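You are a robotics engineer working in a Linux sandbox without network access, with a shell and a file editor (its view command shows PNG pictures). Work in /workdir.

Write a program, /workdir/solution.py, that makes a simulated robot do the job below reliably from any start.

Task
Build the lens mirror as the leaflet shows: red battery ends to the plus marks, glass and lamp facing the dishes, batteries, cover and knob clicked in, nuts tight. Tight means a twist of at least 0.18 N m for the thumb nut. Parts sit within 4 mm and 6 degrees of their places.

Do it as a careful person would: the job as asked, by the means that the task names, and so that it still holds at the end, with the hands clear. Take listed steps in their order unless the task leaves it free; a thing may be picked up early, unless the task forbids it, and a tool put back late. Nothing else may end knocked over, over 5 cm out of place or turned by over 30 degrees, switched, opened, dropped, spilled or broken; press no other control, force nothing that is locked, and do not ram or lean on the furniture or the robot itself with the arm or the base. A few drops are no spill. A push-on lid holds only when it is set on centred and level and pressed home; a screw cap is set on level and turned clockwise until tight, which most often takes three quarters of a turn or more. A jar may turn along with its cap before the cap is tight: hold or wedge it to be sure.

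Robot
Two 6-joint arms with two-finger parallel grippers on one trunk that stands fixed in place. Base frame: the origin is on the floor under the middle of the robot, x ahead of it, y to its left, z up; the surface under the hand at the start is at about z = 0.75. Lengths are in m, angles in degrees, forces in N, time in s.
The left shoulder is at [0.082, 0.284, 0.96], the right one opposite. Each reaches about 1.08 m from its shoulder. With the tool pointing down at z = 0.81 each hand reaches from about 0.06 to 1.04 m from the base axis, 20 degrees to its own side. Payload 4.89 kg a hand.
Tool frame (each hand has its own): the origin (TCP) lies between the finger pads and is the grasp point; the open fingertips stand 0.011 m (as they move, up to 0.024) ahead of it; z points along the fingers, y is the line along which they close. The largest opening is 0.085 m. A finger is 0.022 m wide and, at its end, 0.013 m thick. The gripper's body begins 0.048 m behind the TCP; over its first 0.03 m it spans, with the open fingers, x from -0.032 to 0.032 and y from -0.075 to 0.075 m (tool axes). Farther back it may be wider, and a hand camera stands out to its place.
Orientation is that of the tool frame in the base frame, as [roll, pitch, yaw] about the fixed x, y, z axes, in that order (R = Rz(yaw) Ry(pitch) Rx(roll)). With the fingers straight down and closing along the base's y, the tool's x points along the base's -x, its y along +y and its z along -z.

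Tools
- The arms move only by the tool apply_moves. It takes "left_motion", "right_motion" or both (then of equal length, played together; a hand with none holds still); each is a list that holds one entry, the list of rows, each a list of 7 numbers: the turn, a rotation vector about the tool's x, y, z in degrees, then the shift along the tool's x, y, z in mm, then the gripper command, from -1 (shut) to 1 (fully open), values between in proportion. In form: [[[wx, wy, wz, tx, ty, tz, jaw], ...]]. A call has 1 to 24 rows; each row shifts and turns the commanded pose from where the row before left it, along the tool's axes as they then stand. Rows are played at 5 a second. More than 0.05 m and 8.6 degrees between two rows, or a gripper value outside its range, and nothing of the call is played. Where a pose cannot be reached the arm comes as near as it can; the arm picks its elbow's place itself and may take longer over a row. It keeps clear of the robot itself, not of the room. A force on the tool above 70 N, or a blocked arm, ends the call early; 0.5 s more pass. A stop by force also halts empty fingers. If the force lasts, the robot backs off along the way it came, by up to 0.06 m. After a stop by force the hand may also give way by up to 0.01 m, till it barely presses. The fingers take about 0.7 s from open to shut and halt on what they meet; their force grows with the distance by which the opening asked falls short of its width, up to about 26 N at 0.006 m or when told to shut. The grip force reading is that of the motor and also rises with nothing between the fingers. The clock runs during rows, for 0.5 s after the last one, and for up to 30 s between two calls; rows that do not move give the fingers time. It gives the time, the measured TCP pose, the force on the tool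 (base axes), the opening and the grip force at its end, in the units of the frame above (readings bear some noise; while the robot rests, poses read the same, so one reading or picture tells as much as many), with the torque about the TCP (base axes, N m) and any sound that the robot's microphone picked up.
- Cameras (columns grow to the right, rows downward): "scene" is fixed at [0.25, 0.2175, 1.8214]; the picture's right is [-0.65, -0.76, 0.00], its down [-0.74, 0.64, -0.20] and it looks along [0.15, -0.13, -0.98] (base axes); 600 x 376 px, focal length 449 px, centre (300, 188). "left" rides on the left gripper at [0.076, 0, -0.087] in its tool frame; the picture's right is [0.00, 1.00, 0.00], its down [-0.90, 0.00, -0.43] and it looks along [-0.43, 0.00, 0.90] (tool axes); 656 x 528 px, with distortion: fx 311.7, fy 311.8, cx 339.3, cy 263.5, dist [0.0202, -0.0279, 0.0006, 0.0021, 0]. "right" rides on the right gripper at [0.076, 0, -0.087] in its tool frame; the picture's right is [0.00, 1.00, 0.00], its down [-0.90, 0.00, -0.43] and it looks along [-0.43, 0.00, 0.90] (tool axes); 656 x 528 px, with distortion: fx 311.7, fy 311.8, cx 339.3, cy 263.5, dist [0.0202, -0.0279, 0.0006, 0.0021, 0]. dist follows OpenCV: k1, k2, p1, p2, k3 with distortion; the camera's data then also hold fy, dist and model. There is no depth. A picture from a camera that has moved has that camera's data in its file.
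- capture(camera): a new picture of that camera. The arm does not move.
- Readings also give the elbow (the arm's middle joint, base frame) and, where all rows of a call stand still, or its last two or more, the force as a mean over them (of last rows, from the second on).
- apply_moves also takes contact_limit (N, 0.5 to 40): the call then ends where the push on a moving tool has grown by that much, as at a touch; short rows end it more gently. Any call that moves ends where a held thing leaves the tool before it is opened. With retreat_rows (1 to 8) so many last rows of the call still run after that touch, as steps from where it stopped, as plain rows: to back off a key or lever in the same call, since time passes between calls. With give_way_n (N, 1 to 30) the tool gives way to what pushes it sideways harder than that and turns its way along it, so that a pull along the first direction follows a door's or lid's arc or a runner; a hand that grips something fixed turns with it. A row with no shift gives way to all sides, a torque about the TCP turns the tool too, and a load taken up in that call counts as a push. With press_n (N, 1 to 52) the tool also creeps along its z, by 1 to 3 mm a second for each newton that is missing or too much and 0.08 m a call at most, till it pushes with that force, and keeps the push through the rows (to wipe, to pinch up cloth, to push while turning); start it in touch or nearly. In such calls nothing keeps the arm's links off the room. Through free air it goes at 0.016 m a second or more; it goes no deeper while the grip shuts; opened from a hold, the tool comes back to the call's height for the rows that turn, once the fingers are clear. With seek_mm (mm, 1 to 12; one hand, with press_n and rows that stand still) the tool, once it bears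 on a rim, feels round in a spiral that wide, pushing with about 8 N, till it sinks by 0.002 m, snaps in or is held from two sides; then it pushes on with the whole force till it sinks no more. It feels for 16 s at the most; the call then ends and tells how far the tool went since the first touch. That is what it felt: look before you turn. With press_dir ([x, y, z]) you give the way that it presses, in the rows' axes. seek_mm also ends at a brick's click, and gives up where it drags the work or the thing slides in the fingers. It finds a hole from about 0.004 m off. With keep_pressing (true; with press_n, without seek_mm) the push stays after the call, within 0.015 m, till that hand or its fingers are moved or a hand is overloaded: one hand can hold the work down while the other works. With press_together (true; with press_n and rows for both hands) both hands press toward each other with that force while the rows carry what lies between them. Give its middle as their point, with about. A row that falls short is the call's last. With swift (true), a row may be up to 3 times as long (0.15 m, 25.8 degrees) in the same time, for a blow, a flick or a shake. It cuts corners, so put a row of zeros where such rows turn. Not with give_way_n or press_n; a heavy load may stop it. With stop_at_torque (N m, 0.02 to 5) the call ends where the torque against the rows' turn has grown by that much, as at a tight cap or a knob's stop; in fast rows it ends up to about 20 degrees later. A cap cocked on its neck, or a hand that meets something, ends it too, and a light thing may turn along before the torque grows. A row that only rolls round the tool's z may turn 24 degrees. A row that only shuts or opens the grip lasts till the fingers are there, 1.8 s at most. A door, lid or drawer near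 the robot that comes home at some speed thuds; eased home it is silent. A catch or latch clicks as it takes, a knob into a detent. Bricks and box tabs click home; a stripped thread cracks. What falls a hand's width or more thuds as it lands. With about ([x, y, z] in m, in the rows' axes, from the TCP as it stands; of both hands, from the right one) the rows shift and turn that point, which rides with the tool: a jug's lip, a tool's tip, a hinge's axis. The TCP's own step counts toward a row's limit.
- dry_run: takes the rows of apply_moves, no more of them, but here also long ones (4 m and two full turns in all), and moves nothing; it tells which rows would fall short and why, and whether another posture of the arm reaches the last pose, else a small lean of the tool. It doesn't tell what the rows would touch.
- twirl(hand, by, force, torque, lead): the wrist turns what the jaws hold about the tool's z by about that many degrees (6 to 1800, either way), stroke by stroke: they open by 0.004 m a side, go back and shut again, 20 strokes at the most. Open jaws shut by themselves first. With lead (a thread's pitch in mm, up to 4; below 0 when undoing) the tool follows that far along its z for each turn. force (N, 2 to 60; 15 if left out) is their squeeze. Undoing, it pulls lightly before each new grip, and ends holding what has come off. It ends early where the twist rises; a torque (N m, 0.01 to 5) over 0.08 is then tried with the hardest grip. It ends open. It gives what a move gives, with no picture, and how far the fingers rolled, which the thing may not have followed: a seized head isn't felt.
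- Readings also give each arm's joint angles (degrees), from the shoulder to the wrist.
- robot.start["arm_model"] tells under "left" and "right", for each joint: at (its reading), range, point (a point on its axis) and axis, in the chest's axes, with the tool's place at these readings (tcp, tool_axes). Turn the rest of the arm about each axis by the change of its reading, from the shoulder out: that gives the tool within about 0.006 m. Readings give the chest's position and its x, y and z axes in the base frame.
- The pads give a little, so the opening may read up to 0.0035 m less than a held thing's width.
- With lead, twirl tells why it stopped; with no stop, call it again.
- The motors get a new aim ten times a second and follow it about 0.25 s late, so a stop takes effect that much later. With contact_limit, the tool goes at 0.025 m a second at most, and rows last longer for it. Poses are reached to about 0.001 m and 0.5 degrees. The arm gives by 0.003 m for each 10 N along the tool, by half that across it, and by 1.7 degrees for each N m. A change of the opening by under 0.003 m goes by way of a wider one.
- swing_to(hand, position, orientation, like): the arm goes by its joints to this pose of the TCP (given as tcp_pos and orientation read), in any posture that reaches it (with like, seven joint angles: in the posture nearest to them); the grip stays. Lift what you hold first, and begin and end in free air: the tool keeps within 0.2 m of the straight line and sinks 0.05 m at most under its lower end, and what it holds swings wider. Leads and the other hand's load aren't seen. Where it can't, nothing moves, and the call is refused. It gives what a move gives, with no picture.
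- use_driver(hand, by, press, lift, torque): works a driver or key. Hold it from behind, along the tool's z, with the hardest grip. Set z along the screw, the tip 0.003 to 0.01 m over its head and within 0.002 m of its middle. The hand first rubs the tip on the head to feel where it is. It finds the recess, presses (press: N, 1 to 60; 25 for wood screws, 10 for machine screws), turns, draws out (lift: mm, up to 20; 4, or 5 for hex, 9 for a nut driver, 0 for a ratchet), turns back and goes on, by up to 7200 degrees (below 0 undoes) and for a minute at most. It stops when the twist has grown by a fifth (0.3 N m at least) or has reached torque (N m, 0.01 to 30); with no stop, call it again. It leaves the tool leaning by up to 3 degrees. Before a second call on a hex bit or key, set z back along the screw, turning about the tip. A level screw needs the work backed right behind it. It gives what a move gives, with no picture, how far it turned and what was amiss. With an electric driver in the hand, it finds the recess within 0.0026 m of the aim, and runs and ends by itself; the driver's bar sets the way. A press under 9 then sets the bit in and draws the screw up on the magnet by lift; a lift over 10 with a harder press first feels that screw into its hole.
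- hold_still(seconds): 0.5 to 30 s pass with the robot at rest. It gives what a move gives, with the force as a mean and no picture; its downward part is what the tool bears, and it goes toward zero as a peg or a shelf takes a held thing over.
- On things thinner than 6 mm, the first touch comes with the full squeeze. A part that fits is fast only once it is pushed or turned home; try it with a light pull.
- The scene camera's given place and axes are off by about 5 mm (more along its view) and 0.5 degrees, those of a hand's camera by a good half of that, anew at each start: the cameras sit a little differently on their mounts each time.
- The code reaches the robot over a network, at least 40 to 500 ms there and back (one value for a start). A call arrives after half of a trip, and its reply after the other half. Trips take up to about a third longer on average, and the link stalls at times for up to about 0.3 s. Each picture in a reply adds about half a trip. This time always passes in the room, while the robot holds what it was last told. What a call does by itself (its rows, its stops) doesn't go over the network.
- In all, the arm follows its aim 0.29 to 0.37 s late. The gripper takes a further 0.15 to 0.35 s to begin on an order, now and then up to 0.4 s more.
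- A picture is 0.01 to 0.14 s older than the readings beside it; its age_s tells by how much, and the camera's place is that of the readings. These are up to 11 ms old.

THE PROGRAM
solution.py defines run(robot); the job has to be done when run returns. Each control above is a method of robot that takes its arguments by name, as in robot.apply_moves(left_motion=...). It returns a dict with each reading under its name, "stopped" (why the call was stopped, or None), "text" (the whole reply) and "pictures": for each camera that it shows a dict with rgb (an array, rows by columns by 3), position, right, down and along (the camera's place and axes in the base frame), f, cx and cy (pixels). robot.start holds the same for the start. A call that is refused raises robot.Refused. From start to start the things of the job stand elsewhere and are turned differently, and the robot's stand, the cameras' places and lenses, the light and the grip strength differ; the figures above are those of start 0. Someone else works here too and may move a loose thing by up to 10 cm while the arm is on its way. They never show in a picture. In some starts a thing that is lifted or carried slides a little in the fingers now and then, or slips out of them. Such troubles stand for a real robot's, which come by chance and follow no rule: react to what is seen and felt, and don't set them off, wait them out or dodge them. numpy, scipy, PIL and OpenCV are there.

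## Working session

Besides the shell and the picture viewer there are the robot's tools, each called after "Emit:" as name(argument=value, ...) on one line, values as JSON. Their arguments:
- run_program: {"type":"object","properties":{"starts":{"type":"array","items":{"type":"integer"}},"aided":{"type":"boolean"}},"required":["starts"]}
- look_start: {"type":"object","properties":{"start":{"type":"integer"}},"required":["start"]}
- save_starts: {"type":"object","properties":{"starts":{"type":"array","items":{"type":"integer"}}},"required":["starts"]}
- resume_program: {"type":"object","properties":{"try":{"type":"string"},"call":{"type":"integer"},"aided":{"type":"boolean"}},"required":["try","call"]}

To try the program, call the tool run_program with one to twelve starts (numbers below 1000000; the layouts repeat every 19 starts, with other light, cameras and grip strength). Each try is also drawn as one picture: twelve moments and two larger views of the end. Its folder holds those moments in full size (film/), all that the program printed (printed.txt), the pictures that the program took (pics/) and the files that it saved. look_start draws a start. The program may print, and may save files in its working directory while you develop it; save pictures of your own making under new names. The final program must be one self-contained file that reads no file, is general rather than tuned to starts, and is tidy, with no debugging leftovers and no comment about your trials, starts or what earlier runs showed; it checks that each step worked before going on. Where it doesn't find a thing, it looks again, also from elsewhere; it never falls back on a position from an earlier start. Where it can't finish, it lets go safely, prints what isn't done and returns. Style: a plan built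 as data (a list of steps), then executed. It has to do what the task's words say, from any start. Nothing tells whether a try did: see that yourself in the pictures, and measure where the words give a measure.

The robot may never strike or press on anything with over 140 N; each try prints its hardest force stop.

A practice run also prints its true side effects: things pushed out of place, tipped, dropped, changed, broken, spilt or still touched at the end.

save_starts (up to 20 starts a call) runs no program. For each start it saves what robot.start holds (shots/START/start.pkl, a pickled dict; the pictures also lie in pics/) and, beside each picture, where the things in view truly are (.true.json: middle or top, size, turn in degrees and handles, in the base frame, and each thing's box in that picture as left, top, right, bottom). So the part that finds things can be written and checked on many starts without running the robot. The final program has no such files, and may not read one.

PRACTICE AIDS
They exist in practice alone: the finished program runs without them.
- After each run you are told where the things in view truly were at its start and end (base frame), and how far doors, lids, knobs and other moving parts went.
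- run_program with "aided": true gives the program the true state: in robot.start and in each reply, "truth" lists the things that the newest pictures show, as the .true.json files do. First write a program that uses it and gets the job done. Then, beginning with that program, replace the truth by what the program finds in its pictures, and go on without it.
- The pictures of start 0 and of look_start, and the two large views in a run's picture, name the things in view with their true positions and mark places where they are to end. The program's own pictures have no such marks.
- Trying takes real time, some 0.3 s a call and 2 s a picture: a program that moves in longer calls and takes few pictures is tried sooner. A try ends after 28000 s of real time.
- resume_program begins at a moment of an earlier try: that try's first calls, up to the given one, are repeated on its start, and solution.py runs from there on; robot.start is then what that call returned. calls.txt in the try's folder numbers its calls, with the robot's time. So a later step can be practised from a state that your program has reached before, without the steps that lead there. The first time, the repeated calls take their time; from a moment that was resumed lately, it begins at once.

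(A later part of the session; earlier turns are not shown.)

```bash
cd /workdir; cat src/c_vision.py src/d_search.py
```

```text
# ---------------------------------------------------------------------------------------------------------------
# Pictures, and fitting a part's model to the edges in them
# ---------------------------------------------------------------------------------------------------------------

# What each tone makes of a colour's shares of red, green and blue, and of its brightness.
TONES = {'warm': (1, 0, -1, 0), 'red': (1, -1, 0, 0), 'teal': (-1, 1, 0, 0), 'green': (-0.5, 1, -0.5, 0),
         'blue': (-0.5, -0.5, 1, 0), 'grey': (-2, 0, 2, -0.4), 'dark': (0, 0, 0, -1.5), 'light': (0, 0, 0, 1.5)}


def camera_pose(picture):
    return with_axes(picture['position'], [picture['right'], picture['down'], picture['along']])


class View:
    """A picture of a hand camera that sits at `mount` on the tool, taken with the fingers a gap apart."""

    def __init__(self, picture, mount, gap):
        self.given, self.mount, self.gap = camera_pose(picture), mount, gap
        self.focal = np.array([picture['f'], picture.get('fy', picture['f'])], float)
        self.centre = np.array([picture['cx'], picture['cy']], float)
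        self.distortion = np.array(picture.get('dist', np.zeros(5)), float)
        self.pixels = np.ascontiguousarray(picture['rgb'], np.uint8)
        sample = self.pixels[::4, ::4].reshape(-1, 3).astype(float)
        brightness = sample.sum(1)
        self.white = np.median(sample[brightness >= np.percentile(brightness, 55)], 0).astype(np.float32) + 1
        self.place(np.eye(4), np.eye(4))

    def place(self, frame, error):
        """Applies a calibration: `frame` takes the arm's base to the foot, `error` corrects the camera's mount."""
        self.pose = frame @ self.given @ error
        self.eye = self.pose[:3, 3]
        self.tool = frame @ self.given @ inverse(self.mount)
        self.fingers = [solid.moved(self.tool) for solid in finger_solids(self.gap)]
        return self

    def plane(self, points):
        """The points on the undistorted picture plane."""
        local = (points - self.eye) @ self.pose[:3, :3]
        return local[..., :2] / np.maximum(local[..., 2:], 1e-3)

    def project(self, points):
        x, y = np.moveaxis(np.clip(self.plane(points), -1.3, 1.3), -1, 0)
        k1, k2, p1, p2, k3 = self.distortion
        square = x * x + y * y
        gain = 1 + square * (k1 + square * (k2 + square * k3))
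        bent = np.stack([x * gain + 2 * p1 * x * y + p2 * (square + 2 * x * x),
                         y * gain + p1 * (square + 2 * y * y) + 2 * p2 * x * y], -1)
        return bent * self.focal + self.centre

    def rays(self, pixels):
        matrix = np.array([[self.focal[0], 0, self.centre[0]], [0, self.focal[1], self.centre[1]], [0, 0, 1]])
        flat = cv2.undistortPoints(np.asarray(pixels, float).reshape(-1, 1, 2), matrix, self.distortion)[:, 0]
        return unit(np.c_[flat, np.ones(len(flat))] @ self.pose[:3, :3].T)

    def frames(self, points):
        """Which points lie well inside the picture, away from the corners where the lens model is poor."""
        pixels = self.project(points)
        inside = ((pixels > 5) & (pixels < np.array(self.pixels.shape[1::-1]) - 6)).all(-1)
        return inside & (np.linalg.norm(self.plane(points), axis=-1) < 0.95)

    def sees(self, points, blockers, margin=1.5 * MM):
        seen = self.frames(points)
        if seen.any():
            low, high = np.minimum(points.min(0), self.eye) - margin, np.maximum(points.max(0), self.eye) + margin
            for solid in itertools.chain(self.fingers, blockers):
                if (solid.low < high).all() and (solid.high > low).all():
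                    ends = points + unit(self.eye - points) * 4 * margin
                    seen &= ~solid.hides(self.eye, ends, margin)
        return seen

    def mask(self, blockers):
        """1 for the pixels that neither the fingers nor the blockers cover."""
        mask = np.ones(self.pixels.shape[:2], np.uint8)
        for solid in itertools.chain(self.fingers, blockers):
            cv2.fillConvexPoly(mask, cv2.convexHull(np.round(self.project(solid.corners)).astype(np.int32)), 0)
        return cv2.erode(mask, np.ones((3, 3), np.uint8))

    def colours(self, pixels):
        """Colours at sub-pixel places (rows by columns by 2), as shares of the picture's bright background."""
        x0, y0 = np.maximum(np.floor(pixels.min((0, 1))).astype(int) - 3, 0)
        x1, y1 = np.ceil(pixels.max((0, 1))).astype(int) + 4
        patch = self.pixels[y0:y1, x0:x1].astype(np.float32) / self.white
        grid = (pixels - (x0, y0)).astype(np.float32)
        return np.maximum(cv2.remap(patch, grid, None, cv2.INTER_CUBIC, borderMode=cv2.BORDER_REPLICATE), 0.0)

    @staticmethod
    def tone(colours, name):
        """How strongly colours have a tone: about 0 on the table and 1 on a part of that tone."""
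        red, green, blue = np.moveaxis(colours, -1, 0)
        total = red + green + blue + 0.15
        on_red, on_green, on_blue, on_light = TONES[name]
        return (on_red * red + on_green * green + on_blue * blue) * 3 / total + on_light * np.log(total / 3)


def model_lines(kind, pose, view):
    """The closed lines of a part in a view, in the part's frame: (points, tone, the solid that they outline)."""
    for solid, tone in kind.body:
        if tone:
            flat = view.plane(carry(pose, solid.corners)).astype(np.float32)
            yield solid.corners[cv2.convexHull(flat, returnPoints=False).ravel()], tone, solid
    for points, tone in itertools.chain(kind.marks, kind.details if distance(view.pose, pose) < 0.15 else ()):
        yield points, tone, None


def line_samples(points, pose, view):
    """Points along a closed line, evenly spread in the view, with the line's outward normals there."""
    closed = np.r_[points, points[:1]]
    pixels = view.project(carry(pose, closed))
    length = np.r_[0, np.cumsum(np.linalg.norm(np.diff(pixels, axis=0), axis=1))]
    stops = np.linspace(0, length[-1], int(np.clip(length[-1] / 2.5, 8, 140)), endpoint=False) + 0.4
    samples, ahead = (np.stack([np.interp(where, length, column) for column in closed.T], 1)
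                      for where in (stops, stops + 0.2))
    tangent = unit(view.project(carry(pose, ahead)) - view.project(carry(pose, samples)))
    winding = np.sign((pixels[:-1, 0] * pixels[1:, 1] - pixels[1:, 0] * pixels[:-1, 1]).sum())
    return samples, winding * np.c_[tangent[:, 1], -tangent[:, 0]]


def edge_offsets(view, pixels, normals, tone, reach):
    """How far along each normal the picture's edge lies, within a reach in pixels; NaN where there is none."""
    steps = np.arange(-reach - 2.5, reach + 2.6, 0.5)
    colours = view.colours(pixels[:, None] + steps[:, None] * normals[:, None])
    if tone == 'any':
        strength = 1.5 * np.linalg.norm(ndimage.gaussian_filter1d(np.log(colours + 0.1), 1.5, 1, order=1), axis=-1)
    else:
        strength = -ndimage.gaussian_filter1d(View.tone(colours, tone), 1.5, 1, order=1)
    peaks = (strength[:, 5:-5] >= strength[:, 4:-6]) & (strength[:, 5:-5] >= strength[:, 6:-4])
    merit = np.sqrt(np.maximum(strength[:, 5:-5], 0)) * peaks * np.exp(-0.5 * (steps[5:-5] / (1.2 * reach)) ** 2)
    best, rows = merit.argmax(1) + 5, np.arange(len(pixels))
    found = (merit.max(1) > 0) & (strength[rows, best] > 0.022)
    window = colours[rows[:, None], best[:, None] + np.arange(-4, 5)]
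    step = window[:, -1] - window[:, 0]
    slope = np.maximum((np.diff(window, axis=1) * step[:, None]).sum(-1), 0) ** 2 + 1e-12
    fine = (slope * np.arange(-3.5, 4)).sum(1) / slope.sum(1) * 0.5
    return np.where(found, steps[best] + fine, np.nan)


def match_edges(kind, pose, view, blockers, reach):
    """The visible points of a part's lines (in its frame), their normals and the edges' pixels (NaN if none)."""
    eye = carry(inverse(pose), view.eye)
    matches = [(np.zeros((0, 3)), np.zeros((0, 2)), np.zeros((0, 2)))]
    if not view.frames(kind.corners(pose)).any():
        return matches[0]
    for points, tone, outlined in model_lines(kind, pose, view):
        samples, normals = line_samples(points, pose, view)
        seen = view.sees(carry(pose, samples), blockers)
        for solid, _ in kind.body:
            if solid is not outlined:
                seen &= ~solid.hides(eye, samples + unit(eye - samples) * 0.5 * MM, -0.05 * MM)
        if seen.any():
            samples, normals = samples[seen], normals[seen]
            pixels = view.project(carry(pose, samples))
            offsets = edge_offsets(view, pixels, normals, tone, reach)
            matches.append((samples, normals, pixels + offsets[:, None] * normals))
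    return tuple(np.vstack(column) for column in zip(*matches))


@dataclass
class Fit:
    """A fitted pose, with the number of model points in view and of those that lie on an edge, for each view."""
    pose: np.ndarray
    seen: np.ndarray
    matched: np.ndarray

    @property
    def share(self):
        return self.matched.sum() / max(self.seen.sum(), 25)

    @property
    def score(self):
        return 2 * self.matched.sum() - self.seen.sum()


def likeliest(fits):
    """The first of some fits, unless another leaves clearly less of the part's lines unexplained."""
    first, best = fits[0], max(fits, key=lambda found: found.score)
    return best if best.score > first.score + 10 and 1 - best.share < 0.6 * (1 - first.share) else first


def fit(kind, pose, views, blockers, doubt, reaches=(6, 3, 2, 1.5), pivot=None):
    """Moves a pose until the part's lines lie on the views' edges.

    doubt: how far the pose may be off along (mm) and about (degrees) the axes of the pivot, else of the part.
    """
    scale = np.r_[np.array(doubt[:3]) * MM, np.radians(doubt[3:])] + 1e-9
    pivot = pose if pivot is None else pivot
    local = inverse(pivot) @ pose

    def changed(change):
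        return pivot @ at(change[:3], turned(change[3:])) @ local

    def misses(change, matches):
        moved = changed(change)
        return np.concatenate([((view.project(carry(moved, samples)) - edges) * normals).sum(1)
                               for view, (samples, normals, edges) in zip(views, matches)])

    change = np.zeros(6)
    for reach in reaches:
        matches = [match_edges(kind, changed(change), view, blockers, reach) for view in views]
        base = misses(change, matches)
        found = np.isfinite(base)
        slopes = np.stack([misses(change + nudge, matches) - base for nudge in 1e-5 * np.eye(6)], 1)
        base, slopes = base[found], slopes[found] / 1e-5 * scale
        step = np.zeros(6)
        for softness in np.geomspace(reach, max(0.5, reach / 4), 5):
            weighted = slopes.T * 0.5 / (1 + ((base + slopes @ step) / softness) ** 2) ** 2
            step = np.linalg.solve(weighted @ slopes + np.eye(6), -weighted @ base - change / scale)
        change = change + step * scale
    counts = np.array([len(samples) for samples, _, _ in matches])
    close = np.split(np.abs(misses(change, matches)) < 0.9, np.cumsum(counts)[:-1])
    pose = kind.upright(changed(change)) if pivot is pose else changed(change)
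    return Fit(pose, counts, np.array([part.sum() for part in close]))


def calibrate(frame, views, blockers):
    """Fits an arm's frame and the error of its camera's mount to the foot in that camera's views."""
    doubt = np.r_[0.02, 0.02, 0.02, 0.2, [4 * MM] * 3, [0.01] * 3]

    def unpack(values):
        return at(values[:3], turned(values[3] * UP)) @ frame, at(values[4:7], turned(values[7:]))

    def misses(values, matches):
        moved, error = unpack(values)
        rows = []
        for view, (samples, normals, edges) in zip(views, matches):
            back = view.pose @ inverse(moved @ view.given @ error)
            rows.append(((view.project(carry(back, samples)) - edges) * normals).sum(1))
        return np.r_[np.nan_to_num(np.concatenate(rows)), 0.5 * values / doubt]

    values = np.zeros(len(doubt))
    for reach in (14, 9, 5, 3, 2, 1.5):
        matches = [match_edges(FOOT, np.eye(4), view.place(*unpack(values)), blockers, reach) for view in views]
        values = least_squares(misses, values, args=(matches,), loss='cauchy', f_scale=max(0.35, reach / 5),
                               x_scale=doubt, max_nfev=12).x
    return unpack(values)


# ---------------------------------------------------------------------------------------------------------------
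# Searching the pictures
# ---------------------------------------------------------------------------------------------------------------

CELL = 2 * MM
GRID = np.stack(np.meshgrid(np.arange(-0.22, 0.34, CELL), np.arange(-0.54, 0.56, CELL), indexing='ij'), -1)
GOOD_SHARE = 0.5


def overhead(views, blockers, height):
    """The views merged into one picture of the grid from above, at the given heights; gaps are filled from beside."""
    points = np.dstack([GRID, np.broadcast_to(height, GRID.shape[:2])])
    total, weights = np.zeros(points.shape), np.zeros(points.shape[:2])
    for view in views:
        pixels = view.project(points).astype(np.float32)
        seen = view.frames(points) * cv2.remap(view.mask(blockers), pixels, None, cv2.INTER_NEAREST)
        weight = seen * (view.eye[2] - height) ** 4 / ((points - view.eye) ** 2).sum(-1) ** 3
        total += weight[..., None] * cv2.remap(view.pixels, pixels, None, cv2.INTER_LINEAR) / view.white
        weights += weight
    nearest = ndimage.distance_transform_edt(weights == 0, return_distances=False, return_indices=True)
    return (total / (weights[..., None] + 1e-12))[tuple(nearest)].astype(np.float32)


def likely_places(tones, shape, yaws, count):
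    """The places where a shape (a picture in grid cells, about its middle) stands out on all its four sides."""
    middle = (len(shape) - 1) / 2
    rim = shape - cv2.erode(shape, np.ones((9, 9)))
    around = cv2.dilate(shape, np.ones((9, 9))) - cv2.dilate(shape, np.ones((3, 3)))
    rows, columns = (np.indices(shape.shape) - middle) / np.ptp(np.argwhere(shape), axis=0)[:, None, None]
    sides = rows > abs(columns), -rows > abs(columns), columns > abs(rows), -columns > abs(rows)
    kernels = [(rim * side / (rim * side).sum() - around * side / (around * side).sum()) for side in sides]
    responses = []
    for yaw in yaws:
        spin = cv2.getRotationMatrix2D((middle, middle), yaw, 1)
        contrasts = [cv2.filter2D(tones, -1, cv2.warpAffine(kernel, spin, shape.shape)) for kernel in kernels]
        responses.append(np.mean(np.tanh(np.array(contrasts) / 0.3) + 0.2 * np.tanh(contrasts), 0))
    best, turns = np.max(responses, 0), np.argmax(responses, 0)
    peaks = np.argwhere((best == ndimage.maximum_filter(best, 11)) & (best > 0.3))
    return [shift(*GRID[row, column]) @ turn('z', yaws[turns[row, column]])
            for row, column in sorted(peaks, key=lambda peak: -best[tuple(peak)])[:count]]


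def footprint(corners):
    """The outline of some corners, seen from above, as a picture in grid cells."""
    half = int(np.linalg.norm(corners[:, :2], axis=1).max() / CELL) + 7
    shape = np.zeros((2 * half + 1, 2 * half + 1), np.float32)
    return cv2.fillConvexPoly(shape, cv2.convexHull(np.round(corners[:, 1::-1] / CELL + half).astype(np.int32)), 1.0)


def find_foot(views):
    """The pose of the foot in the view that shows it best, from its blue and its green ring; None if none does."""
    ring = footprint(loop(circle(23), 0))
    ring -= cv2.erode(ring, np.ones((5, 5)))
    fits = []
    for view in views:
        picture = overhead([view], [], 0.0)
        blues, greens = (likely_places(3 * View.tone(picture, tone), ring, [0], 24) for tone in ('blue', 'teal'))
        for blue, green in itertools.product(blues, greens):
            if abs(distance(blue, green) - 96 * MM) < 10 * MM:
                across = (blue - green)[:3, 3]
                rings = at((blue + green)[:3, 3] / 2, turned(np.arctan2(-across[0], across[1]) * UP))
                fits.append(fit(FOOT, rings @ place(42, 0, 0), [view], [], (10, 10, 3, 0, 0, 5), (6, 4, 3, 2)))
    best = max(fits, key=lambda found: found.score, default=None)
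    return best.pose if best and best.share > 0.7 and best.matched.sum() > 100 else None


def best_views(kind, pose, views, blockers, count=5):
    """The views that show most of a part, and show it largest."""
    points = carry(pose, kind.skin[::max(1, len(kind.skin) // 30)])
    merits = [view.sees(points, blockers).mean() / np.linalg.norm(view.eye - points.mean(0)) for view in views]
    return [views[index] for index in np.argsort(merits)[::-1][:count] if merits[index] > 0.3 * max(merits)]


def tone_at(point, tone, views, blockers):
    """The mean tone of a point in the views that see it."""
    tones = [View.tone(view.colours(view.project(point[None, None])), tone)[0, 0]
             for view in views if view.sees(point[None], blockers, 0.0)[0]]
    return float(np.mean(tones)) if tones else 0.0


def best_fit(kind, guesses, views, blockers, doubt):
    """Fits a part that is roughly at one of some poses, or at one that looks like it."""
    views = best_views(kind, guesses[0], views, blockers)
    if not views:
        return None
    roughs = [fit(kind, guess, views, blockers, doubt, (8, 5, 4, 3)) for guess in guesses]
    roughs = sorted(roughs, key=lambda found: -found.share)[:1 + len(roughs) // 5]
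    if roughs[0].share < 0.4 * GOOD_SHARE:
        return None
    fits = [fit(kind, kind.upright(rough.pose @ way), views, blockers, doubt, (4, 2.5, 1.5))
            for rough in roughs for way in kind.lookalikes]

    def merit(found):
        points = [carry(found.pose, np.array(point) * MM) for point in kind.tell[1:]]
        sunk = kind.corners(found.pose)[:, 2].min() < TABLE_TOP - 8 * MM
        return found.share - sunk + max((tone_at(point, kind.tell[0], views, blockers) for point in points), default=0)

    return max(fits, key=merit)


def ways_to_lie(kind, spot):
    """The poses in which a part may lie at a spot: level, or tipped over the edge of the board or the foot."""
    points = carry(spot, kind.skin)
    heights = ground(points)
    tips = [np.eye(4)]
    if np.ptp(heights):
        downhill = unit(((heights.mean() - heights) @ (points - points.mean(0))) * (1, 1, 0))
        slope = np.arctan2(np.ptp(heights), np.ptp(points @ downhill))
        tips += [turned(np.cross(UP, downhill) * min(slope * gain, 0.7)) for gain in (1.3, 2.5)]
    poses = [at(spot[:3, 3], tip @ spot) for tip in tips]
    return [raised(pose, np.percentile(heights - carry(pose, kind.skin)[:, 2], 97)) for pose in poses]


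def rests(kind, pose, solids):
    """Whether a part at this pose lies on the ground or on one of some solids, and not in the air or in the table."""
    points = carry(pose, kind.skin)
    heights = points[:, 2] - ground(points)
    touches = heights.min() < 5 * MM or len(clearances(points, np.zeros(len(points)), solids, 3 * MM))
    return touches and np.percentile(heights, 20) > -6 * MM


def likely_spots(kind, views, blockers, count):
    """The places on the ground where something has the shape and the tone of a kind of part."""
    solid, tone = kind.body[0]
    height = (solid.low[2] + solid.high[2]) / 2 - kind.corners()[:, 2].min()
    picture, shape = overhead(views, blockers, ground(GRID) + height), footprint(solid.corners)
    yaws = [0] if kind.twins is SPINS else range(0, 180, 6)
    return likely_places(View.tone(picture, tone), shape, yaws, count)


def likely_rods(kind, views, blockers):
    """For each long thing of a part's tone, lying or leaning, the poses that the part might have there.

    Such a thing is made of the points in space that have the tone in the views that see them. Only its ends may show.
    """
    solid, tone = kind.body[0]
    heights = np.arange(TABLE_TOP + CELL, 0.17, 3 * CELL)
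    points = np.stack(np.meshgrid(GRID[::3, 0, 0], GRID[0, ::3, 1], heights, indexing='ij'), -1)
    votes = np.zeros(points.shape[:3])
    for view in views:
        verdicts = np.where(View.tone(view.pixels / view.white, tone) > 0.3, 1, -1.5) * view.mask(blockers)
        inside = view.frames(points)
        votes[inside] += verdicts[tuple(np.round(view.project(points[inside])).astype(int).T[::-1])]
    labels, _ = ndimage.label(votes >= 2, np.ones((3, 3, 3)))
    length, lengthwise = (solid.high - solid.low).max(), np.eye(4) if kind.righted else turn('z', 90)
    blobs = [points[labels == label] for label in np.flatnonzero(np.bincount(labels.ravel()) > 10)[1:]]
    stumps = [blob for blob in blobs if np.linalg.norm(np.ptp(blob, axis=0)) < 0.6 * length]
    joined = [np.r_[a, b] for a, b in itertools.combinations(stumps, 2)
              if 0.6 * length < np.linalg.norm(a.mean(0) - b.mean(0)) < length]
    for rod in [blob for blob in blobs if len(blob) > 60] + joined[:4]:
        along = np.linalg.svd(rod - rod.mean(0), full_matrices=False)[2][0]
        across = unit(np.cross(UP + 1e-3, along))
        ends = np.percentile((rod - rod.mean(0)) @ along, [1, 99])
        if 0.6 * length < np.ptp(ends) < 1.5 * length:
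            frame = with_axes(rod.mean(0), [along, across, np.cross(along, across)])
            yield [frame @ shift(middle) @ turn('x', roll) @ lengthwise
                   for middle in (ends.mean(), ends[0] + length / 2, ends[1] - length / 2)
                   for roll in ((0, 30, -30) if kind.righted else (0, 30, -30, 60, -60, 90))]


def edge_layers(views, blockers, step, top):
    """For each cell of the space over the table (by z, x and y): how the edges run on which the views show it.

    That is a matrix M, flattened, such that t M t is 1 for a direction t along the edges and -1 for one across them.
    """
    low, high = np.r_[TABLE_TOP, GRID[0, 0]], np.r_[top, GRID[-1, -1]]
    points = np.stack(np.meshgrid(*map(np.arange, low, high, [step] * 3), indexing='ij'), -1)[..., [1, 2, 0]]
    total, weights = np.zeros((*points.shape[:3], 9), np.float32), np.ones((*points.shape[:3], 1), np.float32)
    for view in views:
        picture, mask = cv2.GaussianBlur(np.log(view.pixels / view.white + 0.1), (0, 0), 1), view.mask(blockers)
        doubled = ((np.gradient(picture, axis=1) + 1j * np.gradient(picture, axis=0)) ** 2).sum(-1)
        doubled = ndimage.gaussian_filter(mask * doubled / (np.abs(doubled) + 4e-4), 2.5)
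        inside = view.frames(points)
        pixels = tuple(np.round(view.project(points[inside])).astype(int).T[::-1])
        axes = view.pose[:3, 0] - 1j * view.pose[:3, 1]
        total[inside] -= np.outer(doubled[pixels], np.outer(axes, axes)).real
        weights[inside] += mask[pixels][:, None]
    return total / weights


def likely_discs(views, blockers):
    """For the places where an upright ring of the mirror's size runs along edges, the poses that it might have."""
    step, radius, reach = 5 * MM, 57, 12
    layers = np.pad(edge_layers(views, blockers, step, 0.14), ((0, 0), (reach, reach), (reach, reach), (0, 0)))
    rings = [place(0, 0, under + 6 + radius * np.sin(np.radians(tilt)), yaw) @ turn('x', tilt)
             for tilt in (70, 80, 90) for under in (-33, -28, -12, 0) for yaw in range(0, 360, 10)]
    rows, columns = np.array(layers.shape[1:3]) - 2 * reach
    best, choice = np.zeros((rows, columns)), np.zeros((rows, columns), int)
    for index, ring in enumerate(rings):
        rim = loop(circle(radius, sides=32), 0, ring) - TABLE_TOP * UP
        cells, ways = np.round(rim / step).astype(int) + (reach, reach, 0), unit(np.gradient(rim, axis=0))
        score = sum(layers[z, x:x + rows, y:y + columns] @ np.outer(way, way).ravel().astype(np.float32)
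                    for (x, y, z), way in zip(cells, ways))
        choice[score > best], best = index, np.maximum(best, score)
    peaks = map(tuple, np.argwhere(best == ndimage.maximum_filter(best, 5)))
    stances = [turn('z', roll) @ turn('x', -90) @ turn('z', 90) for roll in (0, 20, -20, 40, -40)]
    for peak in sorted(peaks, key=lambda peak: -best[peak])[:6]:
        ring = shift(*GRID[0, 0] + step * np.array(peak)) @ rings[choice[peak]]
        yield [raised(ring @ place(0, 0, back) @ stance, up * MM)
               for stance in stances for back in (0, 6, -6) for up in (0, -5)]


def likely_poses(kind, views, blockers, count):
    """For each place at which a part of a kind may be, the poses that it might have there."""
    if kind in (BAR, FALLEN_POST):
        yield from likely_rods(kind, views, blockers)
    if kind is MIRROR:
        yield from likely_discs(views, blockers)
    if not kind.proper.racks:
        yield from (ways_to_lie(kind, spot) for spot in likely_spots(kind, views, blockers, count + 8))


def find_parts(kind, views, blockers, count, places):
    """The fits that may be parts of a kind, of which `count` are sought: in some places, or wherever they lie."""
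    solids, fits = blockers + FOOT_SOLIDS, []
    in_places = (best_fit(kind, [pose], views, solids, (4, 4, 3, 3, 3, 3)) for pose in places)
    anywhere = (best_fit(kind, poses, views, solids, (5, 5, 4, 15, 15, 8))
                for poses in likely_poses(kind, views, blockers, count))
    for found in itertools.chain(in_places, (found for found in anywhere if found and rests(kind, found.pose, solids))):
        if found and found.share > GOOD_SHARE and np.count_nonzero(found.matched > 10) > 1:
            fits.append(found)
        if kind is MIRROR and any(found.share > 0.62 for found in fits):
            break
    return fits


def print_points(views):
    """Points in space of the fine print and other details that two of the views have in common."""
    features = []
    for view in views:
        grey = cv2.cvtColor(view.pixels, cv2.COLOR_RGB2GRAY)
        marks, looks = cv2.SIFT_create(1200).detectAndCompute(grey, view.mask([]))
        if len(marks) > 10:
            features.append((view.eye, view.rays([mark.pt for mark in marks]), looks))
    points = [np.zeros((0, 3))]
    for (eye, rays, looks), (other_eye, other_rays, other_looks) in itertools.combinations(features, 2):
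        pairs = [(best.queryIdx, best.trainIdx) for best, second in cv2.BFMatcher().knnMatch(looks, other_looks, 2)
                 if best.distance < 0.85 * second.distance]
        first, second = np.array(pairs, int).reshape(-1, 2).T
        normals = np.cross(rays[first], other_rays[second])
        sines = np.linalg.norm(normals, axis=1) + 1e-9
        lengths = (np.cross(other_eye - eye, other_rays[second]) * normals).sum(1) / sines ** 2
        meet = (np.abs(normals @ (other_eye - eye)) / sines < 2 * MM) & (sines > 0.15) & (lengths > 0.05)
        points.append((eye + lengths[:, None] * rays[first])[meet])
    return np.vstack(points)


def find_leaflet(views):
    """The leaflet that stands behind the board, leaning back, as a solid; None if it is not to be made out."""
    points = print_points(views)
    points = points[(points[:, 0] > 0.15) & (points[:, 2] > TABLE_TOP + 15 * MM) & (points[:, 2] < 0.28)]
    points = np.unique(np.round(points / (2 * MM)), axis=0) * 2 * MM
    frames = [turn('z', yaw) @ turn('y', lean) for yaw in range(-40, 41) for lean in range(18, 35, 2)]
    depths = np.array([frame[:3, 0] for frame in frames]) @ points.T
    bins = np.arange(0, 0.8, 2 * MM)
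    votes = ndimage.uniform_filter1d(np.array([np.histogram(row, bins)[0] for row in depths], float), 3) * 3
    if votes.max() < 15:
        return None
    best, depth = np.unravel_index(votes.argmax(), votes.shape)
    frame = frames[best] @ shift(bins[depth] + MM)
    local = carry(inverse(frame), points) / MM
    left, right = np.percentile(local[np.abs(local[:, 0]) < 4, 1], [2, 98])
    unseen = max(420 - (right - left), 30)
    low, high = ((z - frame[2, 3]) / frame[2, 2] / MM for z in (TABLE_TOP, 0.245))
    return box(-4, 15, left - unseen, right + unseen, low, high, frame)
```

```bash
cd /workdir; sed -n 1,400p src/g_build.py
```

```text
# ---------------------------------------------------------------------------------------------------------------
# Getting about, and looking
# ---------------------------------------------------------------------------------------------------------------

KIT = {POST: 2, MIRROR: 1, BAR: 1, BLUE_DISH: 1, GREEN_DISH: 1, BATTERY: 3, KNOB: 1, NUT: 2, COVER: 1}
FALLEN = {POST: FALLEN_POST, NUT: NUT_ON_RIM}
FOOT_HEIGHT = 0.75 - TABLE_TOP

# Where the left camera stands (mm) and how its hand is turned (yaw, pitch); the right one mirrors it.
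# The first looks are in the base frame, the others in the foot's.
FIRST_LOOKS = [((400, 280, 1230), 0, 12), ((520, 120, 1250), 0, 20), ((380, 100, 1250), 0, 0)]
SURVEY_LOOKS = [((-100, 360, 317), 0, 0), ((170, 360, 317), 0, 25), ((170, 130, 317), 0, 25), ((-100, 130, 317), 0, 0)]
CALIBRATION_LOOKS = [((-120, -44, 215), 20, -5), ((-25, 95, 260), -75, 5), ((75, 65, 260), -140, 5),
                     ((55, -32, 250), -30, 40)]
SEARCH_SPOTS = [np.array([x, y, 0.0]) * MM for y in (0, 170, 340, -170, -340) for x in (180, 30, -120)]


class Scout:
    """Moves the hands through free air, and keeps track of what stands on the bench."""

    def __init__(self, robot):
        self.arms = [Arm(robot, side) for side in ('left', 'right')]
        self.bench = Bench()
        self.grasp = None

    def travel(self, arm, goal, beyond=None, rest=4):
        """Takes a hand to a goal by a clear way, if there is one from which it could go on to a pose beyond.

        Returns whether it did.
        """
        for other in self.arms:
            if other is not arm and distance(other.pose, other.home) > 0.02:
                self.park(other)
        onward = [goal] if beyond is None else eased(goal, raised(beyond, -8 * MM))
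        with contextlib.suppress(OutOfReach):
            for poses in itertools.islice(self.bench.routes(arm, goal, self.grasp), 0, 6, 2):
                if arm.can_follow(poses + onward):
                    arm.glide(poses, rest)
                    return True
        return False

    def park(self, arm):
        for _ in range(4):
            with contextlib.suppress(OutOfReach):
                for poses in self.bench.routes(arm, arm.home):
                    if arm.can_follow(poses + [arm.home]):
                        return arm.glide(poses)
            if arm.pose[2, 3] < arm.home[2, 3]:
                arm.rise(30 * MM)
        raise Trouble(f'the {arm.side} hand has no clear way back')

    def look_from(self, arm, tools):
        """A list with the picture from the first of some poses that the arm can get to, or with none."""
        for tool in itertools.islice(tools, 12):
            if self.travel(arm, tool, rest=0 if arm.opening < WIDEST else 4):
                arm.set_opening(WIDEST)
                return [arm.capture()]
        return []

    def look_round(self, arm, looks, frame=np.eye(4)):
        """Pictures from those of some camera places that the arm can get to, or near to."""
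        views, obstacles = [], self.bench.obstacles()

        def roomy(tool):
            return np.isfinite(self.bench.burden(arm, tool, WIDEST, obstacles))

        for (x, y, z), yaw, pitch in looks:
            camera = turn('z', arm.outward * yaw) @ turn('y', pitch) @ POINTING_DOWN @ arm.mount
            tool = frame @ at(np.array([x, arm.outward * y, z]) * MM, camera) @ inverse(arm.mount)
            tools = (shift(ahead, 0, height) @ tool for ahead in (0.0, 0.05) for height in (0.0, 0.04, 0.08))
            views += self.look_from(arm, filter(roomy, tools))
        return views

    def look_at(self, arms, points, but=(), count=2):
        """Pictures of some points from different sides, by the first of some arms that has room to take them."""
        others = [solid for part in self.bench.parts if part not in but for solid in part.solids()]
        views = []
        for arm in arms:
            for _ in range(count - len(views)):
                views += self.look_from(arm, self.bench.viewpoints(arm, points, others + self.bench.leaflet, views))
        return views

    def look_about(self, spot):
        """Pictures of the ground round a spot."""
        points = np.array([*spot[:2], ground(spot)]) + np.array([[-50, -50, 0], [0, 0, 10], [50, 50, 0]]) * MM
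        return self.look_at(sorted(self.arms, key=lambda arm: -arm.outward * spot[1]), points, count=3)

    def calibrate_on(self, arm, views):
        """Calibrates an arm on its views. If the foot then misses their edges, it is found anew for a second try."""
        arm.align()
        blockers, foot = self.bench.blockers(), np.eye(4)
        for _ in range(2):
            arm.frame, arm.camera_error = calibrate(inverse(foot) @ arm.frame, views, blockers)
            for view in views:
                view.place(arm.frame, arm.camera_error)
            if fit(FOOT, np.eye(4), views, blockers, np.zeros(6), (1.5,)).share > 0.7:
                return
            foot = find_foot(views)
            if foot is None:
                break
        raise Trouble(f'the {arm.side} camera does not make out the foot')

    def get_bearings(self):
        """Finds the foot, calibrates both cameras on it, and finds the leaflet and the parts."""
        base = shift(-0.47, 0, -FOOT_HEIGHT)
        for arm in self.arms:
            arm.frame = base
            arm.go_to(raised(arm.pose, max(0.0, 1.12 - arm.reading[2, 3])))
        views = {arm: [] for arm in self.arms}
        for look in FIRST_LOOKS:
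            for arm in self.arms[::-1]:
                views[arm] += self.look_round(arm, [look], base)
            foot = find_foot(sum(views.values(), []))
            if foot is not None:
                break
        else:
            raise Trouble('the foot is not to be seen')
        self.bench.parts = [Part(kind, rack) for kind in KIT for rack in kind.racks]
        for arm in self.arms:
            arm.frame = inverse(foot) @ base
        overview = []
        for arm in self.arms:
            views[arm] += self.look_round(arm, SURVEY_LOOKS)
            overview += views[arm]
            views[arm] += self.look_round(arm, CALIBRATION_LOOKS)
            self.calibrate_on(arm, views[arm])
        self.bench.parts, self.bench.leaflet = [], [find_leaflet(overview) or LEAFLET_AT_NEAREST]
        self.take_stock(sum(views.values(), []))

    def refit(self, part, views, doubt, reaches=(6, 3, 2, 1.5), pivot=None, guess=np.eye(4)):
        """Fits a part anew, beginning from its pose as changed by a guess."""
        if part.kind is MIRROR and len(views) == 1:
            # A hand over the mirror sees it edge on, and so does not see how it is turned about its own axis.
            doubt = (*doubt[:3], 0, *doubt[4:])
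        blockers = self.bench.blockers(part) + FOOT_SOLIDS
        return fit(part.kind, guess @ part.pose, views, blockers, doubt, reaches, pivot)

    def take_stock(self, views):
        """Corrects the loose parts by some pictures, strikes out those that are gone, and searches for missing ones."""
        bench = self.bench
        for part in [part for part in bench.parts if not part.built]:
            found = self.refit(part, views, (2, 2, 1, 2, 2, 2), (4, 2.5, 1.5))
            if np.count_nonzero(found.seen > 30) > 1:
                if found.share > 0.7:
                    part.pose = found.pose
                elif found.share < 0.25:
                    bench.lose(part)
        for kind in KIT if views else ():
            self.search_for(kind, views)

    def search_for(self, kind, views):
        """Adds the missing parts of a kind that some pictures show. One that has gone astray may have fallen over."""
        bench = self.bench
        known = [part for part in bench.parts if part.kind.proper is kind]
        stances = [kind] + ([FALLEN[kind]] if kind in FALLEN and kind in bench.astray else [])
        finds = [(found.score * (1.5 if stance is kind else 1), Part(stance, found.pose))
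                 for stance in stances if len(known) < KIT[kind]
                 for found in find_parts(stance, views, bench.blockers(), KIT[kind] - len(known), bench.places(stance))]
        for _, part in sorted(finds, key=lambda find: -find[0]):
            if len(known) < KIT[kind] and not any(map(part.overlaps, known)):
                # A nut that seems to have sunk into the ground by the height of its collar lies on its head.
                if part.kind is NUT and part.pose[2, 3] < ground(part.pose[:3, 3]) + 4.8 * MM:
                    part.kind = NUT_ON_HEAD
                known.append(part)
                bench.parts.append(part)
                bench.astray.pop(kind, None)

    def searches(self, kind):
        """Sets of new pictures in which a part may show: where one last was, from high up, and spot by spot."""
        if kind in self.bench.astray:
            yield self.look_about(self.bench.astray[kind].middle())
        yield [view for arm in self.arms for view in self.look_round(arm, SURVEY_LOOKS)]
        yield from map(self.look_about, SEARCH_SPOTS)

    def locate(self, kind):
        """The loose parts of a kind. They are looked for if one has gone astray, or if none is known."""
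        if kind in self.bench.astray or not self.bench.loose(kind):
            for views in self.searches(kind):
                self.take_stock(views)
                if kind not in self.bench.astray and self.bench.loose(kind):
                    break
        self.bench.astray.pop(kind, None)
        if not self.bench.loose(kind):
            raise Missing(f'no {kind.name} is to be seen')
        return self.bench.loose(kind)

    def look_closely(self, arm, parts, count):
        points = np.vstack([carry(part.pose, part.kind.skin[::9]) for part in parts])
        views = self.look_at(sorted(self.arms, key=lambda other: other is not arm), points, parts, count)
        if not views:
            raise Trouble('the hands have no room to look')
        return views

    def inspect(self, arm, parts):
        """Looks at parts from two sides and fits them anew. Returns those that are not to be made out.

        The first of them may also sit somewhat higher or lower than it is thought to.
        """
        views, unclear = self.look_closely(arm, parts, 2), []
        for part in parts:
            doubt = (0.3, 0.3, 2, 2, 2, 2) if part.kind is POST else (2, 2, 2, 2, 2, 2)
            heights = (0, -6, 6) if part is parts[0] else (0,)
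            found = likeliest([self.refit(part, views, doubt, guess=place(0, 0, height)) for height in heights])
            if found.share > 0.4:
                part.pose = found.pose
            else:
                unclear.append(part)
        return unclear


# ---------------------------------------------------------------------------------------------------------------
# Taking, carrying and putting down
# ---------------------------------------------------------------------------------------------------------------

class Handler(Scout):
    """Handles one part at a time: that of `grasp`."""

    def approach(self, parts, seats):
        """Brings a hand over one of some parts. Returns the grasp, and whether it can put it into one of the seats."""
        for aims in (seats, ()):
            tried = []
            for grasp in self.bench.grasps(self.arms, parts, aims):
                arm, goal = grasp.arm, grasp.part.pose @ grasp.hold
                if not any(side == arm.side and distance(goal, other) < 0.03 and apart(goal, other) < 10
                           for side, other in tried):
                    tried.append((arm.side, goal))
                    arm.set_opening(grasp.opening)
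                    if self.travel(arm, grasp.part.pose @ raised(grasp.hold, APPROACH), goal):
                        return grasp, bool(aims)
        self.nudge(parts[0])
        raise Trouble(f'the fingers had no room at the {parts[0].kind.name}')

    def nudge(self, part):
        """Gently pushes a part that the fingers cannot get round, if it is there. It then has to be found again."""
        gone = self.inspect(self.arms[int(part.middle()[1] < 0)], [part])
        for arm, first, last in () if gone else itertools.islice(self.bench.nudges(self.arms, part), 0, 60, 5):
            arm.set_opening(0.0)
            if self.travel(arm, raised(first, 30 * MM), first):
                self.bench.failures.append((arm.side, first))
                if not arm.feel(first, 4, 3 * MM):
                    arm.feel(last, 6, 2 * MM)
                arm.rise(APPROACH)
                break
        self.bench.lose(part)

    def pick_up(self, grasp):
        """With the hand over a part: sees that it still lies there, grips it and lifts it."""
        arm, part = grasp.arm, grasp.part
        found = self.refit(part, [arm.capture()], (2, 2, 1, 3, 3, 3))
        if found.share < 0.45 or distance(found.pose, part.pose) > 4 * MM:
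            self.bench.lose(part)
            raise Trouble(f'the {part.kind.name} is no longer where it was')
        part.pose = found.pose
        goal = part.pose @ grasp.hold
        try:
            arm.settle(part.pose @ raised(grasp.hold, APPROACH - 5 * MM))
            if arm.feel(goal, 6, 4 * MM) and distance(arm.pose, goal) > 3 * MM:
                raise Trouble(f'the fingers met something on their way to the {part.kind.name}')
            arm.settle(goal)
            miss = (inverse(goal) @ arm.pose)[:3, 3]
            grasp.hold = grasp.hold @ shift(miss[0], 0, miss[2])
            arm.set_opening(0.0)
            if not grasp.firm() or arm.rise(30 * MM) or not grasp.firm():
                raise Trouble(f'the {part.kind.name} did not come up with the fingers')
        except Trouble:
            self.bench.failures.append((arm.side, goal))
            self.bench.lose(part)
            arm.set_opening(grasp.opening)
            arm.rise(APPROACH)
            raise
        self.grasp = grasp

    def fetch(self, kind, seats):
        """Takes a part so that it can go into one of some seats; where that cannot be, it is first laid elsewhere.

        A part that has fallen over is righted first, and one that has fallen on the foot is taken before others.
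        """
        for _ in range(7):
            parts = self.locate(kind)
            fallen = [part for part in parts if part.kind.righted]
            on_foot = [part for part in parts if (ground(part.kind.corners(part.pose)) > BOARD_TOP).any()]
            aims = self.bench.free_spots(fallen[0], righting=True) if fallen else seats
            grasp, suits = self.approach(fallen[:1] or on_foot or parts, aims)
            self.pick_up(grasp)
            if not suits:
                self.lay_aside()
            elif fallen:
                self.stand_up()
            else:
                return
        raise Trouble(f'the {kind.name} cannot be held as it has to be')

    def check_held(self):
        if not self.grasp.firm():
            raise Trouble(f'the {self.grasp.part.kind.name} slipped from the fingers')

    def fit_held(self, part, view):
        """Fits a part between the pads. It may have slid down, and if that does not explain the picture, swung.

        The further it has slid, the more play it has.
        """
        closing = view.tool[:3, 1]
        level = unit(np.cross(closing, UP))
        middle = carry(view.tool, (tip_reach(view.gap) - 8 * MM) * UP)
        pads = with_axes(middle, [level, closing, np.cross(level, closing)])
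        overlap = (part.kind.corners(part.pose)[:, 2].max() - pads[2, 3]) / MM + 8
        fits = [self.refit(part, [view], (1.5, 0.3, 0.5, 0.4, 1.5, 0.7), (4, 2.5, 1.5), pads)]
        for swings in ((0,), (10, -10, 20, -20, 30, -30, 40, -40)[:8 if overlap > 25 else 4]):
            for swing, drop in itertools.product(swings, np.arange(0, min(overlap - 4, 37), 6)):
                guess, play = pads @ turn('y', swing) @ inverse(pads) @ place(0, 0, -drop), 1 if drop < 30 else 3
                doubt = (2.5, 0.3 * play, 6, 0.4 * play, 12, 0.7 * play)
                fits.append(self.refit(part, [view], doubt, (12, 8, 5, 3, 2, 1.5), pads, guess))
            found = likeliest(fits)
            if found.share > (0.6 if found is fits[0] else 0.75):
                break
        return found

    def measure_hold(self):
        """Takes a picture to see where the foot is and how the part sits in the fingers. Returns how far it slid."""
        self.check_held()
        arm, part, load = self.grasp.arm, self.grasp.part, self.grasp.load
        view = arm.capture()
        part.pose = view.tool @ inverse(self.grasp.hold)
        found = self.fit_held(part, view)
        if found.share < 0.35:
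            raise Trouble(f'the {part.kind.name} is not to be made out in the fingers')
        part.pose = found.pose
        self.grasp.hold = inverse(part.pose) @ view.tool
        foot = fit(FOOT, np.eye(4), [view], self.bench.blockers(), (0.7, 0.7, 0.1, 0, 0, 0.3), (4, 2.5, 1.5))
        if foot.share > 0.7 and foot.matched.sum() > 80:
            arm.frame = inverse(foot.pose) @ arm.frame
        return np.linalg.norm(self.grasp.load - load, axis=1).max()

    def keep_low(self, goal):
        """Carries the held part to beside a high goal before it is raised, so that it would not fall far on the way."""
        arm = self.grasp.arm
        if carry(goal, self.grasp.load)[:, 2].min() > 80 * MM > carry(arm.pose, self.grasp.load)[:, 2].min():
            any(self.travel(arm, tool, rest=0) for tool in itertools.islice(self.bench.hoists(self.grasp, goal), 3))

    def carry_over(self, seats, height, release):
        """Carries the held part to a height over the best of some seats. Returns that seat."""
        grasp = self.grasp
        for seat in itertools.islice(self.bench.good_seats(grasp, seats, release), 12):
            goal = raised(seat, height) @ grasp.hold
            self.keep_low(goal)
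            if self.travel(grasp.arm, goal, raised(seat, release) @ grasp.hold):
                return seat
        raise Trouble(f'the {grasp.part.kind.name} sits awkwardly in the fingers')

    def line_up(self, seat, height):
        """Holds the part exactly at a height over a seat, as it is seen to sit in the fingers."""
        grasp, arm, aim = self.grasp, self.grasp.arm, raised(seat, height)
        for tolerance in (1.2, 2, 3, 4):
            blocked = distance(arm.pose, aim @ grasp.hold) > 5 * MM and arm.feel(aim @ grasp.hold, 8, 4 * MM)
            if blocked:
                arm.rise(15 * MM)
            else:
                arm.settle(aim @ grasp.hold)
            if self.measure_hold() < tolerance * MM and not blocked:
                return arm.settle(aim @ grasp.hold)
        raise Trouble(f'the {grasp.part.kind.name} cannot be lined up')

    def hold_over(self, seats, height, release=0.0):
        """Carries the held part to a height over the best of some seats, lined up with it. Returns that seat."""
        for _ in range(3):
            seat = self.carry_over(seats, height + 15 * MM + self.grasp.leeway, release)
            if self.measure_hold() < 6 * MM and list(self.bench.good_seats(self.grasp, [seat], release)):
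                break
        self.line_up(seat, height)
        return seat

    def height_over(self, seat):
        return (self.grasp.arm.pose @ inverse(self.grasp.hold) - seat)[2, 3]

    def count_as_in(self, seat):
        """Corrects the height at which the part is thought to be held, once it is felt to rest in a seat."""
        self.grasp.hold = raised(self.grasp.hold, self.height_over(seat))

    def let_go(self, spare=0.0):
        """Opens the fingers, with some room to spare, and draws them clear of the part. Returns the part."""
        grasp, self.grasp = self.grasp, None
        arm, part = grasp.arm, grasp.part
        part.pose = arm.pose @ inverse(grasp.hold)
        arm.set_opening(grasp.let_go + spare)
        one_finger_under = abs(arm.pose[2, 1]) > 0.4
        if one_finger_under:
            arm.feel(arm.pose @ shift(z=-30 * MM), 12, 5 * MM)
        arm.rise(max(part.kind.corners(part.pose)[:, 2].max() + 40 * MM - arm.pose[2, 3], 20 * MM))
        return part

    def put_down(self, righting=False):
        """Sets the held part down where there is room round it, or into a rack. Returns the part."""
        arm, part = self.grasp.arm, self.grasp.part
        depth = (28 if part.kind.racks else 10) * MM
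        spots = self.bench.free_spots(part, righting) if righting else self.bench.handy_spots(self.arms, part)
        spot = self.hold_over(spots, depth)
        arm.lower(depth + 3 * MM, 3, 2 * MM)
        if part.kind.racks and self.height_over(spot) > 5 * MM:
            arm.press(8, seek_mm=4)
        return self.let_go(10 * MM)
```

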